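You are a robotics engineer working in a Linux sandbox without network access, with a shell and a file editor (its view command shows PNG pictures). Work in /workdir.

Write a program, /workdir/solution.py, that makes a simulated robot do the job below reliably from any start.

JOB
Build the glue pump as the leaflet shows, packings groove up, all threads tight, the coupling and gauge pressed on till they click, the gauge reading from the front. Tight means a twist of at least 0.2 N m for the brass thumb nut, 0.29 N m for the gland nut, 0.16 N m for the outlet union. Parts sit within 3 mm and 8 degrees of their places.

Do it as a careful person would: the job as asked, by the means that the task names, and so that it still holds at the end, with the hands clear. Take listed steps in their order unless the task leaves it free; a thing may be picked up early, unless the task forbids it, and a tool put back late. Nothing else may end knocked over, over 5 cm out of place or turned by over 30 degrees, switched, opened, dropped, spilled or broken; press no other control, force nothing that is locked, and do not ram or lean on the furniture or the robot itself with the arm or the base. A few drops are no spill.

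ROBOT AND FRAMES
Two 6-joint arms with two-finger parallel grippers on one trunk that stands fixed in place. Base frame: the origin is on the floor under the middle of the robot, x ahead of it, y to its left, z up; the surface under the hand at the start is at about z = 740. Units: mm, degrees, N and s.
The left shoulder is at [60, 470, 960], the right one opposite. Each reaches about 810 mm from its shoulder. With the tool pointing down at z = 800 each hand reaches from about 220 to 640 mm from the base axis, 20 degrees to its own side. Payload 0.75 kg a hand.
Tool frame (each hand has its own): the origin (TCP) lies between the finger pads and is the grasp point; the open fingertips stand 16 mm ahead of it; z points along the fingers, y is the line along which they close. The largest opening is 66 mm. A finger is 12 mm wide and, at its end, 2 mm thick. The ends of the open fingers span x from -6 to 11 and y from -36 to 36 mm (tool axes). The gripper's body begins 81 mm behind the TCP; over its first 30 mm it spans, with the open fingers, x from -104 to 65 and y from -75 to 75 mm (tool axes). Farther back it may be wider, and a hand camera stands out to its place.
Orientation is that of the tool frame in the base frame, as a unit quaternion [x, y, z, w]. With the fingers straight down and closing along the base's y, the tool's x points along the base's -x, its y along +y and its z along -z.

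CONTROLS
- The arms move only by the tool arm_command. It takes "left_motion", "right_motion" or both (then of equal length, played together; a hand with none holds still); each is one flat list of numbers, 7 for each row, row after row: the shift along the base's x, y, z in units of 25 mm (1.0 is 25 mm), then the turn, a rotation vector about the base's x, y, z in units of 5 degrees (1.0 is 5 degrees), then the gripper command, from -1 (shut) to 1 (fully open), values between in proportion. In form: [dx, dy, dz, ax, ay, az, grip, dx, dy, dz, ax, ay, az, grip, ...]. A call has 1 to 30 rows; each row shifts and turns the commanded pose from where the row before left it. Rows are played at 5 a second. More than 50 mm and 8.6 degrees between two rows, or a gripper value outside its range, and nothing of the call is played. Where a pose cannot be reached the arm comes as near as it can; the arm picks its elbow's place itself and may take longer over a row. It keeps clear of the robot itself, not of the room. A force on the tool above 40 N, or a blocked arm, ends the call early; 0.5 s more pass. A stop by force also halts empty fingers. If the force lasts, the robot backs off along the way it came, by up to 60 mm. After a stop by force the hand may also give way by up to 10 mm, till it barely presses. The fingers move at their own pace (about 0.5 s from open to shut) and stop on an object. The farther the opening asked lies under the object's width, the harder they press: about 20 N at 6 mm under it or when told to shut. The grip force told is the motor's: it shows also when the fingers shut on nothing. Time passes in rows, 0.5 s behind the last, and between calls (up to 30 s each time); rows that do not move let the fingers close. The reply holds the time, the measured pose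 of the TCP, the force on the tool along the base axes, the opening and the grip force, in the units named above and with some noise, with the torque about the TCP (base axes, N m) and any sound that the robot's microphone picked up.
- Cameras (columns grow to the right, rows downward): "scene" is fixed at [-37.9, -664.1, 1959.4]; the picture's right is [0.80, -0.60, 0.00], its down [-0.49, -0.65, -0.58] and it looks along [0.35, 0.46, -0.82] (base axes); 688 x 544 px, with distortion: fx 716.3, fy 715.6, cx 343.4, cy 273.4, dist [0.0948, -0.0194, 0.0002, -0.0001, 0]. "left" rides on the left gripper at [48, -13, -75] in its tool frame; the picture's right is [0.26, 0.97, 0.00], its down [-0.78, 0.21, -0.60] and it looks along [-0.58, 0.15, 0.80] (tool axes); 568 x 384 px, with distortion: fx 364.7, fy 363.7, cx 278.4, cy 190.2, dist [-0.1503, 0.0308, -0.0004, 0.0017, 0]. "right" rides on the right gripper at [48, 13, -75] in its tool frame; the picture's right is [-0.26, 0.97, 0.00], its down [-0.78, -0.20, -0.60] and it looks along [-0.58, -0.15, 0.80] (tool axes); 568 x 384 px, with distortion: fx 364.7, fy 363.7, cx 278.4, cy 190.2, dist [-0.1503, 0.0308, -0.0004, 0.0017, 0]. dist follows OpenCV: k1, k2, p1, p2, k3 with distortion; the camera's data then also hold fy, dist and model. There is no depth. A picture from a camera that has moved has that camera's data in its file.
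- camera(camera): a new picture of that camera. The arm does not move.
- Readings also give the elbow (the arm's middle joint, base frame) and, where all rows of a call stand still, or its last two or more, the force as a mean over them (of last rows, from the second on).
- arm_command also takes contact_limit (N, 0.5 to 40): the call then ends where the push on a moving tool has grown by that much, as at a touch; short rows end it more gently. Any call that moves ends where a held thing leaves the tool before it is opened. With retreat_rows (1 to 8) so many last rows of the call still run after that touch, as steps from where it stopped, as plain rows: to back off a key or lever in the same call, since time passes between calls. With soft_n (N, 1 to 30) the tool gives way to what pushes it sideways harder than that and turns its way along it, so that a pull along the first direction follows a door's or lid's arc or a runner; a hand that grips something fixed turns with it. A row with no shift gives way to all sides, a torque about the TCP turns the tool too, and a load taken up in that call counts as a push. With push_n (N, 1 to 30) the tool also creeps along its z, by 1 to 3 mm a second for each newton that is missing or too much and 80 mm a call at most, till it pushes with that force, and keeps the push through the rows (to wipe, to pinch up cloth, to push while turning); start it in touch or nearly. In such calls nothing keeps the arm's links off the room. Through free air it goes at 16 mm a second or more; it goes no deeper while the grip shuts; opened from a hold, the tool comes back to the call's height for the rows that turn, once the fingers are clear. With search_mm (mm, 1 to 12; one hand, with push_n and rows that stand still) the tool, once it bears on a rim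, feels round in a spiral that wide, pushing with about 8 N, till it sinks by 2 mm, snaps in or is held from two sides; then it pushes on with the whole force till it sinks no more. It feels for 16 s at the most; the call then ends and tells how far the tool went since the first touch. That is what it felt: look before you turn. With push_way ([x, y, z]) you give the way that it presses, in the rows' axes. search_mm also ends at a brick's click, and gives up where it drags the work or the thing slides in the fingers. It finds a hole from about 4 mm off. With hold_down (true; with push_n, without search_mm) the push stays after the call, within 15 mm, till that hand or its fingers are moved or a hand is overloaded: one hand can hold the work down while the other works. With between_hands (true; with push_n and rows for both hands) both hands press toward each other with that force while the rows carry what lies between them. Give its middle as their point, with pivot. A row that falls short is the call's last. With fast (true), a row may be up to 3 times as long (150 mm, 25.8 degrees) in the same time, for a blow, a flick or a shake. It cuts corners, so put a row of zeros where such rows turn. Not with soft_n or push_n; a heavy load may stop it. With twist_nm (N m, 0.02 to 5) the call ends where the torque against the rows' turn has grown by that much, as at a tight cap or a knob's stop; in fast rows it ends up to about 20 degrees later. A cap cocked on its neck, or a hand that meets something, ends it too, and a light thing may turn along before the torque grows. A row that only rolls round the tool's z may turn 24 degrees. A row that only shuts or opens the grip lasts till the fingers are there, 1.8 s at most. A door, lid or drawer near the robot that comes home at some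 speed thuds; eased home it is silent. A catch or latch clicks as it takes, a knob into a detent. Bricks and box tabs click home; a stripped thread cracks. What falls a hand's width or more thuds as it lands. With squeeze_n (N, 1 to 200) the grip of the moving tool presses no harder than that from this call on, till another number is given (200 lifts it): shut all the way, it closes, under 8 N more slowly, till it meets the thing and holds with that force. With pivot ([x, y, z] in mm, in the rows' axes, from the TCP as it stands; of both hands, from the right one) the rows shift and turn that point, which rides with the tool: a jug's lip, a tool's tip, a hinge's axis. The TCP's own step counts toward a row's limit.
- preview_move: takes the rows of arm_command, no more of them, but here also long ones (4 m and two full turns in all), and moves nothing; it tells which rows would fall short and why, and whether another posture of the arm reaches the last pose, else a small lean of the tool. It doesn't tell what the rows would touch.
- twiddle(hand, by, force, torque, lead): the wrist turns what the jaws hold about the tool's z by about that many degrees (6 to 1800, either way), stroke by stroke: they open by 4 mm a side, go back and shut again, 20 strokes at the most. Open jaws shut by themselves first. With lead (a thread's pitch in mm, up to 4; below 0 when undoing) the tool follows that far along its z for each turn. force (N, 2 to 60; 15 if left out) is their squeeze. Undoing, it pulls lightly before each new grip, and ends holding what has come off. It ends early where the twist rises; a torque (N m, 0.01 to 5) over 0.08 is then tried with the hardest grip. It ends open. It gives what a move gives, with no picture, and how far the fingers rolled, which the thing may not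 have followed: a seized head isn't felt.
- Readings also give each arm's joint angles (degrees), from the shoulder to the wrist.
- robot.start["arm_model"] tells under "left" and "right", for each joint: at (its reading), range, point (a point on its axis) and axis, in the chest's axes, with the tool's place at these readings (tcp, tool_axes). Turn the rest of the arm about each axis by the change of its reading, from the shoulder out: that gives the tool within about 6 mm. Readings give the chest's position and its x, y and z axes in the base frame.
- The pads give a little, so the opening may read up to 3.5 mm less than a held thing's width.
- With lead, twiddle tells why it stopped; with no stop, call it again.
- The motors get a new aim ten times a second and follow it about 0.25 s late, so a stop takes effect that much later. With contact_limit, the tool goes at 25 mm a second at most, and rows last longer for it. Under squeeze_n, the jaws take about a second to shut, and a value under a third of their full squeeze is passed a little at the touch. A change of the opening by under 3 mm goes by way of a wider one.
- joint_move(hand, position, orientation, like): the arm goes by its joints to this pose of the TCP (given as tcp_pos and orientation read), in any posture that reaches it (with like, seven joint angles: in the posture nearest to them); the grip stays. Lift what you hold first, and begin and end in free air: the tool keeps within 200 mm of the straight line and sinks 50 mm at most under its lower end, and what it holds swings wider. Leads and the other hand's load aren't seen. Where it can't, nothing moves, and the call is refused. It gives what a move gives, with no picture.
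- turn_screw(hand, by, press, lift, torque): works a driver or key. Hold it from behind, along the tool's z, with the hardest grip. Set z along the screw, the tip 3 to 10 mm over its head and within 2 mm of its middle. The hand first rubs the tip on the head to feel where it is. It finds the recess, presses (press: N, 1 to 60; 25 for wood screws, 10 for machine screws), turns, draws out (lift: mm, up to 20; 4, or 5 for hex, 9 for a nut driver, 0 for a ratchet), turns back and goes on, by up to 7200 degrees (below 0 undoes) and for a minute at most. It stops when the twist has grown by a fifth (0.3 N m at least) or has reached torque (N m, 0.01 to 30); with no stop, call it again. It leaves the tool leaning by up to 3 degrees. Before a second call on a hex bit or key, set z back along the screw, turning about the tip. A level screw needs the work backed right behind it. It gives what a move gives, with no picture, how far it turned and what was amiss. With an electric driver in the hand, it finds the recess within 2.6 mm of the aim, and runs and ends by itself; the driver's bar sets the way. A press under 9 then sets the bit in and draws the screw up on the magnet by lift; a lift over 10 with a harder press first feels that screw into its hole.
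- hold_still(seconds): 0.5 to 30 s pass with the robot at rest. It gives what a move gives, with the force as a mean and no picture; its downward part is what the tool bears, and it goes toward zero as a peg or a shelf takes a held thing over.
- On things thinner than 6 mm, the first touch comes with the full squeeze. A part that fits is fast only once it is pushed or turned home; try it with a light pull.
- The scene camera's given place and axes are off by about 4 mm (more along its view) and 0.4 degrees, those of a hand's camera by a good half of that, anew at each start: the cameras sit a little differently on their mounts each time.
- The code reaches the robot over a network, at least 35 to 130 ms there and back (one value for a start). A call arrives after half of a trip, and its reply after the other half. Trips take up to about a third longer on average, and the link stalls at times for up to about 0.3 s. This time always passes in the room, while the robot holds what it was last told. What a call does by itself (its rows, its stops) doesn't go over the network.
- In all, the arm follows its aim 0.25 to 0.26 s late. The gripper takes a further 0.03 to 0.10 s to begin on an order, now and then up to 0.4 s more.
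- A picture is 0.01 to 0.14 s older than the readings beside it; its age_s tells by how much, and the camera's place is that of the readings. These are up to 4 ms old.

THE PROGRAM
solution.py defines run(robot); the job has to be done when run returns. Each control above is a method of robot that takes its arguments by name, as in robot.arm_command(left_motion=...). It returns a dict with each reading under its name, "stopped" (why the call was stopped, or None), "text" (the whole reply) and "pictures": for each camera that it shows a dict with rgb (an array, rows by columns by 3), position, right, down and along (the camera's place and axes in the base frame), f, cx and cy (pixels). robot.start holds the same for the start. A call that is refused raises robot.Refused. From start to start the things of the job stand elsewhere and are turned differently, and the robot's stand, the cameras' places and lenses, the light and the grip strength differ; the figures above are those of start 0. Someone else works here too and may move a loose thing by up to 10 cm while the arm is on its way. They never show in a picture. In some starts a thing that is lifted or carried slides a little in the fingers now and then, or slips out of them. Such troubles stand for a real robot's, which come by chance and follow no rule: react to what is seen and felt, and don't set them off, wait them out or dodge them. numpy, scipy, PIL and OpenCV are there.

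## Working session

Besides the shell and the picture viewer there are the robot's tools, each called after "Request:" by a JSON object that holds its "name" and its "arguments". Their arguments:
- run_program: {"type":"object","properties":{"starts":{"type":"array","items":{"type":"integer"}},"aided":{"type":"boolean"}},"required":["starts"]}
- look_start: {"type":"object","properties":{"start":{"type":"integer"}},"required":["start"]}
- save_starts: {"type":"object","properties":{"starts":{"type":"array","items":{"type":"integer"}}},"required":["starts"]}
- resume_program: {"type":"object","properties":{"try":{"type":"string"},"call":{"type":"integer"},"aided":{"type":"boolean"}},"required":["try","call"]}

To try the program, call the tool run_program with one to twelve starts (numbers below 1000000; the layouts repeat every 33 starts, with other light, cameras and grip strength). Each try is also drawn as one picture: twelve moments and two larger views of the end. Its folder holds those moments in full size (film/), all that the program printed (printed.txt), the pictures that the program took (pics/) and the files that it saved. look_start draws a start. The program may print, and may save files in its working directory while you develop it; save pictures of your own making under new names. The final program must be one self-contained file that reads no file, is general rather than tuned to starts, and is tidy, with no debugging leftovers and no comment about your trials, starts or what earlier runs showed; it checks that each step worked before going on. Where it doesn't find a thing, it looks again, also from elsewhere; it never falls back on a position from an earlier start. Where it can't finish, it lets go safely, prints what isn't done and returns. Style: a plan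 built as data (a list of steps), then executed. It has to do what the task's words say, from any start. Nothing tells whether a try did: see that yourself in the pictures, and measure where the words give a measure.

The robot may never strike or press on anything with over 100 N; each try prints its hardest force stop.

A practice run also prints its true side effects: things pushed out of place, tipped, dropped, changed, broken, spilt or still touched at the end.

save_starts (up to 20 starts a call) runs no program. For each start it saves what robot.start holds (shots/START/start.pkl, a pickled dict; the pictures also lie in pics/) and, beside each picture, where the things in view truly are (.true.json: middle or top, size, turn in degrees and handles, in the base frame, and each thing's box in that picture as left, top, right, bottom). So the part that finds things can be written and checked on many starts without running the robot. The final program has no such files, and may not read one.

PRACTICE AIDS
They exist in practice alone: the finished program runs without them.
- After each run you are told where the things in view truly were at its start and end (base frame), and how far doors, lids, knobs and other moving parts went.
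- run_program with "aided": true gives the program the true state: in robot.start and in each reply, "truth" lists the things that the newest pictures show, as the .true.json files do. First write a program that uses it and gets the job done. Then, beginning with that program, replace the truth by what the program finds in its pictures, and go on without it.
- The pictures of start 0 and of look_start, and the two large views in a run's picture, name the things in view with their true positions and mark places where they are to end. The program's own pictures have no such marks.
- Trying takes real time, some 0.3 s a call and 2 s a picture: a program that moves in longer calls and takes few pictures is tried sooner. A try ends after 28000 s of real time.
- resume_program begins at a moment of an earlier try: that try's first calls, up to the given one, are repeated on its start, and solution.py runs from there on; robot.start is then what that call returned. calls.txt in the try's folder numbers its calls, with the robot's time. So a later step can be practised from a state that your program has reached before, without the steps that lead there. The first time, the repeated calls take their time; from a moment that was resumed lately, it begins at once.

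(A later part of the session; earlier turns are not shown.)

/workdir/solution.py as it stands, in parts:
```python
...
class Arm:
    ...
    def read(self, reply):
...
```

```bash
cd /workdir; cat src/f_job.py
```

```text
from e_hands import *


# ------------------------------------------------------------------ the job

# at: the part's place in the foot's frame. entries: the heights of its underside at which it starts onto something.
# release: the height at which the fingers leave it. thread: its turns, and the twist that counts as tight.
Step = namedtuple("Step", "kind at entries release put_on fasten thread", defaults=[None, None])

PLAN = [
    Step(SEAT, (0, 0, 20), [26], 22.5, "seat"),
    Step(LARGE_BALL, (0, 0, 30.5), [36], 32, "lay"),
    Step(CAGE, (0, 0, 28), [49, 36], 28, "seat"),
    Step(CYLINDER, (0, 0, 20), [62], 20, "seat"),
    Step(GASKET, (0, 0, 82), [96], 92.5, "hook", "tamp"),
    Step(PISTON, (0, 0, 61.5), [96], 61.5, "seat"),
    Step(CASTING, (0, 0, 90), [162, 115], 90, "seat"),
    *[Step(NUT, (x, y, 107.3), [121], 114.5, "slide", "tighten", (6, 0.2)) for x, y, _ in CORNERS],
    Step(RING, (0, 0, 107), [162], 138, "slide"),
    Step(BLUE, (0, 0, 115), [162], 138, "slide"),
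    Step(WHITE, (0, 0, 123), [162], 138, "slide"),
    Step(BLUE, (0, 0, 131), [162], 138, "slide"),
    Step(GLAND, (0, 0, 123), [162], 129, "slide", "tighten", (4, 0.29)),
    Step(COUPLING, (0, 0, 151.5), [162], 155, "slide", "press"),
    Step(SMALL_BALL, (*BOSS_AT[:2], 30), [34], 32.5, "lay"),
    Step(UNION, (*BOSS_AT[:2], 20.5), [44, 34], 25, "slide", "tighten", (3, 0.16)),
    Step(GAUGE, (*NIPPLE_AT[:2], 26), [38], 30, "slide", "press"),
]
SUNKEN = RING, BLUE, WHITE
ATTEMPTS = 9

# The bearings of the hand at the start and the end of a stroke round a part.
Stroke = namedtuple("Stroke", "arm lean first last")


class Job(Hands):
    """Builds the pump, step by step."""

    # placed: the present step's part, once it is on the pump. lost_at: where it got away. turned: how far it is screwed on.
    placed, lost_at, turned = None, None, 0.0

    def place_of(self, step, height):
        return Body(step.kind, self.world.pump.point(*step.at[:2], height), self.world.pump.axes)

    def level(self, point):
        """How far a point lies above the underside of the pump's foot, as that was last seen."""
        return point[2] - self.world.pump.base[2]

    def height(self):
        """The level of the held part's underside."""
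        return self.level(self.active.rates(self.load.held.base)[0])

    def see_pump(self, view, others, near):
        """Learns from the picture where the pump stands, going most by what is near a point; tells how well it was seen."""
        pump = self.world.pump
        stood = Body(pump.kind, [*pump.base[:2], TABLE], pump.axes)
        whole = max((view.fit(stood, others, reach, (3, 3, 1.5, 0.01, 0.01, 0.8)) for reach in (0, 7)),
                    key=lambda fit: fit.evidence - norm(fit.base - stood.base))
        seen = view.fit(whole, others, 0, (1, 1, 0.3, 0.01, 0.01, 0.3), near=near)
        note("pump", view, seen, *others, whole=whole.support, local=seen.base - whole.base, moved=seen.base - pump.base, yaw=wrap(seen.heading() - pump.heading()))
        if max(whole.support, seen.support) > 0.28 - 0.01 * self.failures:
            pump.base, pump.axes = seen.base, spin(seen.heading())
            return True
        return False

    def carry_out(self, step):
        pump, searched, self.mirages, self.setbacks = self.world.pump, False, [], []
        for self.failures in range(ATTEMPTS):
            try:
                if self.failures:
                    self.recover(step)
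                if not self.placed:
                    self.put_on(step)
                if step.fasten:
                    getattr(self, step.fasten)(step)
                self.inspect(step)
                break
            except Missing as trouble:
                self.note_setback(step.kind, trouble)
                if searched or not self.failures:
                    raise Impasse(trouble) from None
                searched, self.lost_at = True, None
                self.leave_on_pump(step)  # it may have fallen right into its place, so that is looked at next
            except Trouble as trouble:
                self.note_setback(step.kind, trouble)
        else:
            raise Impasse(f"{ATTEMPTS} attempts at the {step.kind.name} failed")
        self.world.parts.remove(self.placed)
        pump.kind, self.placed = pump_of([*pump.kind.pieces, (step.kind, step.at)]), None

    def note_setback(self, kind, trouble):
        print(f"{kind.name}: {trouble}")
        note("TROUBLE", why=trouble)
        if self.active:
            self.setbacks.append((self.active, *self.active.pose()))

    def recover(self, step):
        """Frees the hand. A part that is rightly held for its place stays in it, but is gripped anew every other time."""
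        place = self.place_of(step, step.release).base
        if self.load and self.active.is_empty():
            at = self.active.rates(self.load.held.base)[0]
            over = norm((at - place)[:2]) < max(8, step.kind.radius / 2)
            if over and self.height() < step.entries[0] + 10 * (step.kind not in SUNKEN):
                self.leave_on_pump(step)
            else:
                self.lost_at = at
        self.back_off()
        if self.load:
            move = self.load.move
            if self.failures % 2 and norm(move.where.base - place) < 15 and move.grip.holds(self.active.opening):
                return self.turn_load(step.entries[0] + 30 - step.release)
            self.put_aside()
        if self.lost_at is None or self.failures > 1:
            self.find_pump()
            if self.placed:
                self.placed.base[:2] = self.place_of(step, 0).base[:2]

    # ---------------------------------------------------------- putting a part on

    def put_on(self, step):
        if not self.load:
            goal = self.place_of(step, step.release)
            parts, lost = [part for part in self.world.parts if part.kind is step.kind], self.lost_at is not None
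            if lost or not parts:
                parts, self.lost_at = [self.search_for(step.kind, self.lost_at if lost else goal.base, FALLEN * lost)], None
            self.fetch(min(parts, key=lambda part: norm(part.base - goal.base)), goal, step.entries[0] + 30 - step.release)
        self.heard.clear()
        getattr(self, step.put_on)(step, self.aim(step))
        if step.fasten == "press":
            self.push_till_click(self.active, self.load.held.base, [4, 7, 10, 14])
        self.leave_on_pump(step)
        self.let_go()

    def leave_on_pump(self, step):
        self.placed, self.turned = self.place_of(step, step.release if step.fasten else step.at[2]), 0.0
        self.world.parts.append(self.placed)

    def aim(self, step):
        """Shows the held part and its place to the camera together; tells the axes that hold it upright."""
        pump, axes, held = self.world.pump, self.load.move.put, self.load.held
        entry, level = self.place_of(step, step.entries[0]).base, spin(bearing_of(axes))
        near, position = (entry, max(32, step.kind.radius + 16)), entry - axes @ held.base
        poses = [(position + level @ [x, y, z], axes, 1 - norm([x, y, z - 26]) / 200)
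                 for x in (-125, -85, -50, -32, -16, -4, 8, 22) for y in range(-40, 41, 10) for z in (15, 26, 50)]

        def worth(view, others):
            points = view.edges(pump, others, 8, near)[0]
            return 8 * np.sqrt(np.exp(-2 * (norm(points - entry, axis=1) / near[1]) ** 2).sum())

        view = self.look_from(self.active, poses, pump, worth, position + 12 * UP)
        if not self.see_pump(view, [self.see_held(view)], near):
            raise Trouble("its place is not to be seen")
        axes = turn(np.degrees(cross(axes @ held.axes[:, 2], UP))) @ axes
        return spin(wrap(pump.heading() - heading(axes @ held.axes[:, 0]), step.kind.period)) @ axes if step.kind.period else axes

    def lay(self, step, axes):
        """Lowers a ball into its hollow."""
        arm, point, end = self.active, self.load.held.base, self.place_of(step, step.release).base
        arm.go(arm.line(end + 12 * UP - axes @ point, axes, 15))
        arm.trim(point, end, 0.6)
        arm.descend(point, end)
        note("laid", **lab_where(self, end))
        if self.height() > step.release + 5:
            raise Trouble("it did not come down into its hollow")
        arm.relax()

    def sink_onto(self, entry, axes, depth, hover=4):
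        """Lines the held part up just over entry, and lets it sink that far past it."""
        arm, point, level = self.active, self.load.held.base, self.level(entry)
        if self.height() > level + 14 or norm((arm.rates(point)[0] - entry)[:2]) > 5:
            arm.go(arm.line(entry + (hover + 7) * UP - axes @ point, axes, 15))
        if self.height() > level + 1:
            arm.descend(point, arm.above(point, entry, hover))
            arm.trim(point, entry, 0.4, arc=True)
        note("hover", **lab_where(self, entry))
        arm.sink(max(self.height() - level + depth, 1), point)
        note("sunk", **lab_where(self, entry))

    def jiggle(self, goal, level, widths):
        """Presses the held part lightly down and lets it circle round goal, till it has sunk to that level."""
        arm, point, kind = self.active, self.load.held.base, self.load.held.kind
        for width in widths:
            if self.height() > level:
                arm.push(point, goal, 2 if kind in SUNKEN else 3)
                arm.wiggle(point, goal, width, 2.8 * width * (kind is CASTING))
                note("wiggled", **lab_where(self, goal))
        return self.height() <= level

    def slide(self, step, axes):
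        """Slides the held part on, down to where the fingers leave it."""
        arm, point, end = self.active, self.load.held.base, self.place_of(step, step.release).base
        for level in step.entries:
            entry = self.place_of(step, level).base
            depth, widths = (6.5, (1.1, 1.4, 1.7, 2)) if step.kind is CASTING else (3.5, (1.1, 1.6, 1.6))
            self.sink_onto(entry, axes, depth + 2.5)
            if not self.jiggle(entry, max(level - depth, step.at[2] + 3.2), widths):
                raise Trouble("it did not go on")
        if self.height() > step.release + 2:
            arm.go(arm.line(end - axes @ point, axes, 5), learn=False)
            note("down", **lab_where(self, end))
        if step.fasten and self.height() > step.release + 3:
            self.settle(end)
        if step.put_on == "slide" and self.height() > step.release + (12 if step.kind in SUNKEN else 5 + self.failures):
            raise Trouble("it stuck on its way down")

    def settle(self, end):
        """Pushes the held part lightly down, and jiggles it if it is still high; tells how high it then was."""
        self.active.push(self.load.held.base, end, 4)
        note("push", **lab_where(self, end))
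        self.jiggle(end, self.level(end) + 2, [1.1])
        height = self.height()
        self.active.relax()
        return height

    def seat(self, step, axes):
        """Slides the held part on till it stands firmly."""
        self.slide(step, axes)
        if self.settle(self.place_of(step, step.release).base) > step.release + 3 + 1.5 * self.failures:
            raise Trouble("it did not go right down")

    def hook(self, step, axes):
        """Hooks the far side of a ring over a rim, and then draws the held side over it."""
        arm, point, rim, out = self.active, self.load.held.base, self.place_of(step, step.entries[0]).base, axes[:, 1]
        steep, flat = (turn(cross(UP, out) * tilt) @ axes for tilt in (10, 4))
        arm.go(arm.line(rim + 3 * out + 12 * UP - steep @ point, steep, 15))
        arm.trim(point, rim + 3 * out, 0.6)
        arm.descend(point, rim + 3 * out + 0.5 * UP)
        note("hover", **lab_where(self, rim))
        for height, turned in (0.5, steep), (-6, flat):
            arm.go(arm.line(rim - 3 * out + height * UP - turned @ point, turned, 2.5), learn=False)
            note("hook", out=out, **lab_where(self, rim))
        if not self.jiggle(rim - 2 * out, self.level(rim) - 3.5, [1.1]) and self.height() > self.level(rim) + 1 + self.failures:
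            raise Trouble("it did not go over the rim")
        arm.relax()

    # ---------------------------------------------------------- checking it

    def poses_on_pump(self, step):
        """The ways in which the part may have come to lie on the pump."""
        lowest = step.release - 3 if step.kind in SUNKEN else step.at[2]
        poses = [pose for level in np.arange(lowest, step.release + 14, 3) for pose in self.place_of(step, level).swivelled(24)]
        if step.kind is GASKET:
            poses += [Body(GASKET, self.place_of(step, level).base + aside * way, turn(tilt * cross(UP, way)))
                      for tilt, level, aside in ((9, 86, 0), (16, 89, 0.7), (22, 92, 2.7), (6, 95, 0)) for way in CIRCLE]
        return poses

    def find_on_pump(self, step, arm, axes):
        """The part that was left on the pump, as a close picture shows it."""
        part, pump, sunken = self.placed, self.world.pump, step.kind in SUNKEN
        level = self.level(part.base)
        doubt = {GASKET: (2, 2, 3, 6, 6, 1), GAUGE: (2, 2, 2, 2, 2, 1)}.get(step.kind, (0.7, 0.7, 3, 3, 3, 2))
        for swerve in 0, 70, -70:
            if swerve > 0:
                self.find_pump()
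                part.base = self.place_of(step, level).base
            view = self.look_at(arm, self.place_of(step, step.release) if sunken else part, spin(swerve) @ axes)
            self.see_pump(view, [part], (part.mark(), 75))
            part.base = self.place_of(step, level).base
            fits = [view.fit(pose, [pump], 3 * (step.kind is GAUGE), doubt) for pose in self.poses_on_pump(step)]
            seen = max(fits, key=lambda fit: fit.support + 0.1 * (abs(fit.base[2] - part.base[2]) < 3 and step.kind is not GASKET))
            if step.kind is GAUGE:
                self.world.find_heading(seen, [view])
            note("inspect", view, seen, pump, d=seen.base - self.place_of(step, step.at[2]).base, tilt=seen.tilt(), yaw=wrap(seen.heading() - pump.heading()), all=lab_fits(fits[:9], step), truth=lab_truth(self.robot, seen))
            home, least = self.place_of(step, step.at[2]), (0.48 if step.kind.ball else 0.34) - 0.01 * self.failures
            if not view.has_colour(seen, 0.25, [pump]):
                least = 1 if step.kind is GASKET else 0.6  # the cylinder's collar has the gasket's outline
            if sunken and seen.shown > 0.4 and view.has_colour(home, 0.25, [pump]):
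                return seen if seen.support > 0.62 and view.has_colour(seen) else home
            if seen.shown > 0.4 and seen.support > least + 0.15 * sunken:
                return seen
        if self.turned < 360:
            self.world.parts.remove(part)
            self.placed, self.lost_at = None, part.base
        raise Trouble("it is not to be seen in its place")

    def inspect(self, step):
        """Looks whether the part sits right, twice if need be; if not, a part that is not made fast will be taken off again."""
        kind, axes, looks = step.kind, self.active.pose()[1], []
        for swerve in 0, 50:
            looks.append(self.find_on_pump(step, self.active, spin(swerve) @ axes))
            seen = max(looks, key=lambda look: look.support)
            high = self.level(seen.base) - step.at[2] - (10 if kind is GASKET else 6 if kind.ball or kind is GAUGE else 3.5)
            askew = abs(wrap(seen.heading() - self.world.pump.heading(), kind.period)) - 3.5 if kind.period else 0
            if max(high, askew) <= self.failures / 2:
                return
        self.placed.base, self.placed.axes = seen.base, spin(seen.heading())
        if not step.fasten:
            self.placed = None
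        raise Trouble("it sits too high" if high > askew else "it is turned askew")

    # ---------------------------------------------------------- making it fast

    def tamp(self, step):
        """Pushes the high side of a ring outward and down, till all of it lies below the rim that it is hooked over."""
        grip = Grip(0, 0, 3)
        for depth in 0, 2, 3, 4, 6:
            seen = self.find_on_pump(step, self.active, self.active.pose()[1])
            rim = self.place_of(step, step.entries[0]).base
            out = spin(heading(rim - seen.point(0, 0, 29)))[:, 0]
            top = seen.point(0, 0, 8) + 25 * (out - UP * (out @ seen.axes[:, 2]) / seen.axes[2, 2]) * seen.axes[2, 2]
            if top[2] < rim[2] + 3:
                return
            start, stroke = top, 3 * out + (rim[2] - top[2] - 1 - depth) * UP
            if (top - rim) @ out < 19.5:  # that side stands over the bore, and is first shoved out from within
                start = rim + ((top - rim) @ out - 9) * out + 2.5 * UP
                stroke = (16.5 + depth / 2 - (start - rim) @ out) * out
            _, arm, axes = self.best_hold(grip, Body(GASKET, start), self.bodies(self.placed))
            self.reach_round(arm, Body(GASKET, start), grip, axes)
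            position, axes = arm.pose()
            arm.go(arm.line(position + stroke, axes, 2), learn=False)
            note("tamp", arm=arm.name, lean=lean_of(axes), out=out, top=top - rim, stroke=stroke, went=arm.pose()[0] - position, F=arm.reply[arm.name + "_contact_force"])
            arm.relax()
            arm.lift(18, 9, learn=False)
        self.placed.base, self.placed.axes, self.placed = seen.base, seen.axes, None
        raise Trouble("it stays cocked on the rim")

    def plan_strokes(self, need):
        """The widest stroke that a hand, as upright as may be, can make round the part on the pump; need weighs its width."""
        grip, choices = self.turning_grip(3), []
        for lean in LEANS:
            if choices and min(choice[0] for choice in choices) < lean ** 2 / 40 + 20:
                break
            stride = STRIDE if lean < 25 else STRIDE // 2
            bearings = np.arange(0, 360, stride)
            for arm in self.arms:
                costs = self.awkwardness(arm, lean, self.placed, grip, self.bodies(), bearings, 25) + 8 * (arm is not self.active)
                choices += [(np.roll(costs, -index)[:width // stride + 1].max() + need / width + lean ** 2 / 40,
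                             Stroke(arm, lean, last + width, last))
                            for index, last in enumerate(bearings)
                            for width in range(stride * (3 if need > 500 else 1), 181, stride)]
        cost, stroke = min(choices, key=lambda choice: choice[0])
        note("strokes", cost=cost, arm=stroke.arm.name, lean=stroke.lean, first=stroke.first, last=stroke.last)
        if cost > 900:
            raise Trouble("no hand gets round it")
        return stroke

    def turning_grip(self, x):
        grip = GRIPS[self.placed.kind]
        return Grip(grip.width, grip.height - 0.5, 9, x=x)

    def take_hold(self, step, stroke, grip, ahead=0.0):
        """Looks at the part on the pump and brings the open fingers round it, near the middle of the stroke."""
        middle, part = (stroke.first + stroke.last) / 2, self.placed
        seen = self.find_on_pump(step, stroke.arm, hand_axes(middle, stroke.lean))
        part.base[:2], part.axes = seen.base[:2], spin(seen.heading())
        self.reach_round(stroke.arm, part, grip, hand_axes(middle + ahead, stroke.lean))
        return seen

    @staticmethod
    def bearing(stroke):
        middle = (stroke.first + stroke.last) / 2
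        return middle + wrap(bearing_of(stroke.arm.pose()[1]) - middle)

    def circle(self, stroke, grip, end, stride):
        """Motor angles that take the hand round the part's axis to that bearing."""
        path, start = [stroke.arm.joints], self.bearing(stroke)
        for bearing in np.linspace(start, end, int(abs(end - start) / stride) + 2):
            axes = hand_axes(bearing, stroke.lean)
            path.append(stroke.arm.solve(grip.tool_at(self.placed, axes), axes, path[-1]))
        return np.array(path[1:])

    def centre(self, arm):
        """Shut fingers tell where the part's axis lies between them."""
        position, axes = arm.pose()
        self.placed.base[:2] += axes[:2, 1] * ((position + TIPS * axes[:, 2] - self.placed.base)[:2] @ axes[:2, 1])

    @staticmethod
    def resists(arm, path, twist):
        """Runs along the path; tells whether that twist ended the move."""
        try:
            arm.go(path, learn=False, twist_nm=twist)
        except Stopped as stop:
            if "torque" not in str(stop):
                raise
            return True
        return False

    def tighten(self, step):
        """Screws the part down, and on till it withstands more than the twist that is asked for."""
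        stroke, tight = self.plan_strokes(3000), step.thread[1]
        for misses in range(4):
            self.run_down(step, stroke, max(0.6 * tight, 0.1) + 0.025 * misses)
            if self.prove(step, stroke) > tight * (1.12 - 0.04 * min(misses + self.failures, 3)):
                return
        raise Trouble("it did not come tight")

    def run_down(self, step, stroke, twist):
        """Turns the part stroke by stroke, till the twist rises."""
        arm, part, grip, whole = stroke.arm, self.placed, self.turning_grip(2.5), 360 * step.thread[0]
        descent = (step.release - step.at[2]) / whole
        seen = self.take_hold(step, stroke, grip)
        self.turned = min(self.turned, whole, max((step.release + 2.5 - self.level(seen.base)) / descent, 0))
        while True:
            self.close_on(arm, part, grip)
            self.centre(arm)
            start, stopped = self.bearing(stroke), False
            if self.turned + start - stroke.last < whole - 30:
                arm.go(self.circle(stroke, grip, stroke.last, 14)[1:], learn=False, fast=True)
            else:
                stopped = self.resists(arm, self.circle(stroke, grip, stroke.last, 7)[1:], twist)
            self.centre(arm)
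            self.turned += start - self.bearing(stroke)
            part.base[2] = self.place_of(step, max(step.release - descent * self.turned, step.at[2])).base[2]
            note("stroke", turned=self.turned, stopped=stopped, op=arm.opening, d=arm.pose()[0] - grip.tool_at(part, arm.pose()[1]), c=part.base - seen.base, tw=arm.reply[arm.name + "_wrist_torque"][2])
            if stopped or self.turned > whole + 720:
                return self.open_off(arm, part, grip)
            arm.set_grip(grip.open)
            arm.regain_aim()
            arm.go(self.circle(stroke, grip, stroke.first, 22)[1:], fast=True)

    def prove(self, step, stroke):
        """Turns the part on in short steps, in the best grip, for as long as the twist grows; tells how much it withstood."""
        arm, part, grip, enough = stroke.arm, self.placed, self.turning_grip(4), 1.5 * step.thread[1]
        span = min(stroke.first - stroke.last, 30)
        self.take_hold(step, stroke, grip, span / 2)
        start, twists = self.bearing(stroke), [0.05]
        while True:
            self.close_on(arm, part, grip)
            self.centre(arm)
            before = max(twists)
            for joints in self.circle(stroke, grip, start - span, 4)[1:]:
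                arm.go([joints], learn=False)
                twists.append(arm.twist())
                if twists[-1] > enough:
                    break
            note("prove", rolled=start - self.bearing(stroke), op=arm.opening, fr=arm.friction[5], tw=np.round(twists[-8:], 2).tolist())
            arm.relax()
            if not before + 0.015 < max(twists) <= enough:
                self.open_off(arm, part, grip)
                return max(twists)
            arm.set_grip(grip.open)
            arm.go(self.circle(stroke, grip, start, 8)[1:], learn=False)

    def clicked(self):
        return [word for word in self.heard if word in ("snap", "pop")][-1:] == ["snap"]

    def push_till_click(self, arm, point, forces):
        """Presses a point of the tool straight down with one force after the other, till a click is heard."""
        start = arm.rates(point)[0]
        for force in forces:
            if not self.clicked():
                arm.push(point, start, force)
                note("press", force=force, d=arm.rates(point)[0] - start, heard=list(self.heard))
        arm.relax()

    def press(self, step):
        """Unless the part has clicked on at once, turns it to its heading and presses it on harder."""
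        if self.clicked() and not self.failures:
            return
        stroke, part, grip = self.plan_strokes(400), self.placed, self.turning_grip(4)
        arm, seen = stroke.arm, self.take_hold(step, stroke, grip)
        self.close_on(arm, part, grip)
        askew = wrap(seen.heading() - self.world.pump.heading()) if step.kind.period else 0
        if abs(askew) > 3:
            arm.go(self.circle(stroke, grip, np.clip(self.bearing(stroke) - askew, stroke.last, stroke.first), 3)[1:], learn=False)
        position, axes = arm.pose()
        self.push_till_click(arm, (part.base - position) @ axes * [1, 0, 1], [-3] * bool(self.failures) + [4, 7, 10, 14, 18, 23])
        self.open_off(arm, part, grip)
        if not self.clicked():
            raise Trouble("no click was heard")
        part.base = self.place_of(step, step.at[2]).base


def run(robot):
    job, left = Job(robot), list(PLAN)
    try:
        job.survey()
        while left:
            job.carry_out(left[0])
            del left[0]
            note("DONE", state=job)
        print("The pump is built.")
    except (Trouble, Impasse) as reason:
        print(f"Stopping: {reason}. Not done: " + ", ".join(step.kind.name for step in left))
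    finally:
        job.withdraw()
```

```bash
cd /workdir; cat dev/lint.py | head -40; python3 - <<'E'
import builtins,dis,types,importlib.util
spec=importlib.util.spec_from_file_location('sol','/workdir/solution.py'); m=importlib.util.module_from_spec(spec); spec.loader.exec_module(m)
code=compile(open('/workdir/solution.py').read(),'s','exec')
bad=set()
def walk(c):
    for i in dis.get_instructions(c):
        if i.opname=='LOAD_GLOBAL' and not hasattr(m,i.argval) and not hasattr(builtins,i.argval): bad.add((c.co_name,i.argval))
    for k in c.co_consts:
        if isinstance(k,types.CodeType): walk(k)
walk(code); print('undefined',bad)
E
grep -n "note(\|lab_\|truth\|open(" solution.py; head -30 solution.py; grep -n "def withdraw" -A22 solution.py
```

```text
import ast,sys,builtins,collections,symtable
p=sys.argv[1]; src=open(p).read(); t=ast.parse(src)
top=symtable.symtable(src,p,'exec'); defined={s.get_name() for s in top.get_symbols() if s.is_assigned() or s.is_imported() or s.is_namespace()}
used=collections.Counter(n.id for n in ast.walk(t) if isinstance(n,ast.Name) and isinstance(n.ctx,ast.Load))
attrs=collections.Counter(n.attr for n in ast.walk(t) if isinstance(n,ast.Attribute) and isinstance(n.ctx,ast.Load))
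strs={n.value for n in ast.walk(t) if isinstance(n,ast.Constant) and isinstance(n.value,str)}
def walk(tb):
    for s in tb.get_symbols():
        if s.is_global() and s.is_referenced() and s.get_name() not in defined and not hasattr(builtins,s.get_name()): print('undefined',s.get_name(),tb.get_name())
    for c in tb.get_children(): walk(c)
walk(top)
print('unused globals',[d for d in defined if not used[d]])
for f in ast.walk(t):
    if isinstance(f,ast.FunctionDef):
        if not used[f.name] and not attrs[f.name] and f.name not in strs and not f.name.startswith('__'): print('unused def',f.name)
        ld={n.id for n in ast.walk(f) if isinstance(n,ast.Name) and isinstance(n.ctx,ast.Load)}
        st={n.id for n in ast.walk(f) if isinstance(n,ast.Name) and isinstance(n.ctx,ast.Store)}|{a.arg for a in f.args.args}
        u=st-ld-{'_','self'}
        if u: print('unused local',f.name,u)
st={n.attr for n in ast.walk(t) if isinstance(n,ast.Attribute) and isinstance(n.ctx,ast.Store)}
print('unused attrs',[a for a in st if not attrs[a]])
print('long',[(i+1,len(l)) for i,l in enumerate(src.split('\n')) if len(l)>140])
undefined set()
"""Builds the glue pump: surveys the table with the hand cameras, then works through PLAN, checking each step."""
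import copy
import re
from collections import namedtuple
from functools import lru_cache
from itertools import islice, product

import cv2
import numpy as np
from scipy import fft, ndimage, special
from scipy.optimize import linear_sum_assignment
from scipy.spatial import ConvexHull
from scipy.spatial.transform import Rotation

TABLE = 740.0
UP = np.array([0.0, 0.0, 1.0])
DOWN = np.diag([-1.0, 1.0, -1.0])
CIRCLE = np.array([(np.cos(angle), np.sin(angle), 0) for angle in np.arange(12) * np.pi / 6])
JOINTS = [0, 1, 3, 4, 5, 6]
WRIST = 200.0
REACH = 585.0
WIDEST = 66.0
norm = np.linalg.norm


class Trouble(Exception):
    """An attempt did not work."""


class Impasse(Exception):
1718:    def withdraw(self):
1719-        """Leaves the hands empty and clear of the work."""
1720-        for self.failures in range(3):
1721-            try:
1722-                if self.failures or self.load or self.active and self.active.grip == 0:
1723-                    self.back_off()
1724-                if self.load:
1725-                    self.put_aside()
1726-                return self.park()
1727-            except Trouble as trouble:
1728-                print(f"While withdrawing: {trouble}")
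1729-
1730-    def let_go(self):
1731-        (move, _, held), self.load = self.load, None
1732-        move.arm.expect_new_load()
1733-        self.open_off(move.arm, self.in_world(held, *move.arm.pose()), move.grip)
1734-
1735-    @staticmethod
1736-    def in_world(held, position, axes):
1737-        return Body(held.kind, position + axes @ held.base, axes @ held.axes)
1738-
1739-    def see_held(self, view):
1740-        """Learns from the picture how the part sits in the fingers."""
```

```bash
sleep 150; cat /workdir/tmp/mock_*.txt; pgrep -f mock.py
```

```text
19058
19059
19060
19061
19062
19063
```

```bash
sleep 75; cat /workdir/tmp/mock_*.txt; pgrep -f mock.py; cd /workdir; ls runs | sed 's/.*_start//' | sort -n | uniq | tr '\n' ' '; python3 -c "
import random
random.seed()
print([random.randrange(2000,999999) for _ in range(12)])"
```

```text
20 t=1573 calls=840 pics=83 cpu=185 | {} | seat l8:21{hit:1} | ball l8:5 l8:5 | cage l8:6 | cyli l8:3 | gask l0:2 tamp arm=left lean=6.89 out=[-1.0  0.0  0.0] top=[-21.1   0.0   7.6] stroke=[-3.0  0.0 -8.6] went=[-3.1 -0.1 -8.6] F=[0.0 0.0 0.0] | pist l-12:11 | cast l15:8 | nut r29:39 Sl15/90:85{hit:3} | nut r8:3R l8:3 Sl0/180:25 | nut r0:15R l0:0 Sl0/180:18 | ring r0:0R l15:8 | pack r0:0R l15:8 | pack r0:0R l15:8 | pack r0:0R l15:8 | nut r0:0R l15:8 Sl0/180:31 | coup l8:9 Sl8/70:13{hit:6} | ball l0:3 l0:3 | unio l-12:8 Sl0/70:48 | gaug r0:5R l-12:96 Sl-12/10:237{hit:28,table:53}
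3 t=1710 calls=943 pics=84 cpu=193 | {} | seat l8:23{hit:2} | ball l8:5 l8:5 | cage l-12:13 | cyli l8:8 | gask l0:5 tamp arm=left lean=6.93 out=[-1.0  0.0  0.0] top=[-21.1   0.0   7.6] stroke=[-3.0  0.0 -8.6] went=[-3.1 -0.1 -8.6] F=[0.0 0.0 0.0] | pist l15:12 | cast l15:11 | nut r29:16R l15:13 Sl15/110:56{hit:2} | nut r0:24R l0:0 Sl0/180:18 | nut r15:21 Sr22/90:56 | ring l15:9 | pack r0:0R l15:9 | pack r0:0R l15:9 | pack r0:0R l15:9 | nut r8:1R l15:9 Sl15/120:40 | coup r0:0R l15:9 Sl8/60:22 | ball r22:24 r22:24 | unio l0:1R r22:22 Sr29/45:114 | gaug r8:1R l0:3 Sl0/60:10{hit:13,table:20}
7 t=1630 calls=885 pics=87 cpu=180 | {} | seat l8:16{hit:1} | ball r0:0R r0:1R l8:2 | cage l8:6 | cyli l0:1 | gask l0:0 tamp arm=left lean=-1.18 out=[-1.0  0.0  0.0] top=[-21.1   0.0   7.6] stroke=[-3.0  0.0 -8.6] went=[-3.0  0.0 -8.6] F=[0.0 0.0 0.0] | pist l-12:15 | cast l8:6 | nut r43:160R l15:11 Sl8/130:38 | nut r0:9R l0:2 Sl0/180:19 | nut r15:21 Sl0/180:30 | ring r0:0R l8:7 | pack r22:11R l8:2 | pack r0:0R l8:7 | pack r0:0R l8:7 | nut r0:5R l8:2 Sl0/180:19 | coup r0:0R l8:6 Sl0/180:6 | ball l-12:6R l-12:6R r15:8 | unio l-12:9R r-12:14 Sr22/70:72 | gaug r-12:5R l0:3 Sl0/60:10{hit:15,table:15}
0 1 2 3 4 5 6 7 8 9 10 11 12 13 14 15 16 17 18 19 20 21 22 23 24 25 26 27 28 29 30 31 32 35 36 38 39 41 44 45 47 49 51 52 54 56 57 58 59 60 61 62 63 64 66 68 82 84 90 91 115 117 1012 1013 1014 1015 1016 1017 1018 1019 1020 1021 1022 1023 1045 1046 1047 1048 1049 1050 1051 1052 1053 1054 1055 1056 [930842, 239224, 743439, 343733, 951622, 90088, 828404, 321821, 399950, 75432, 583466, 99089]
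```

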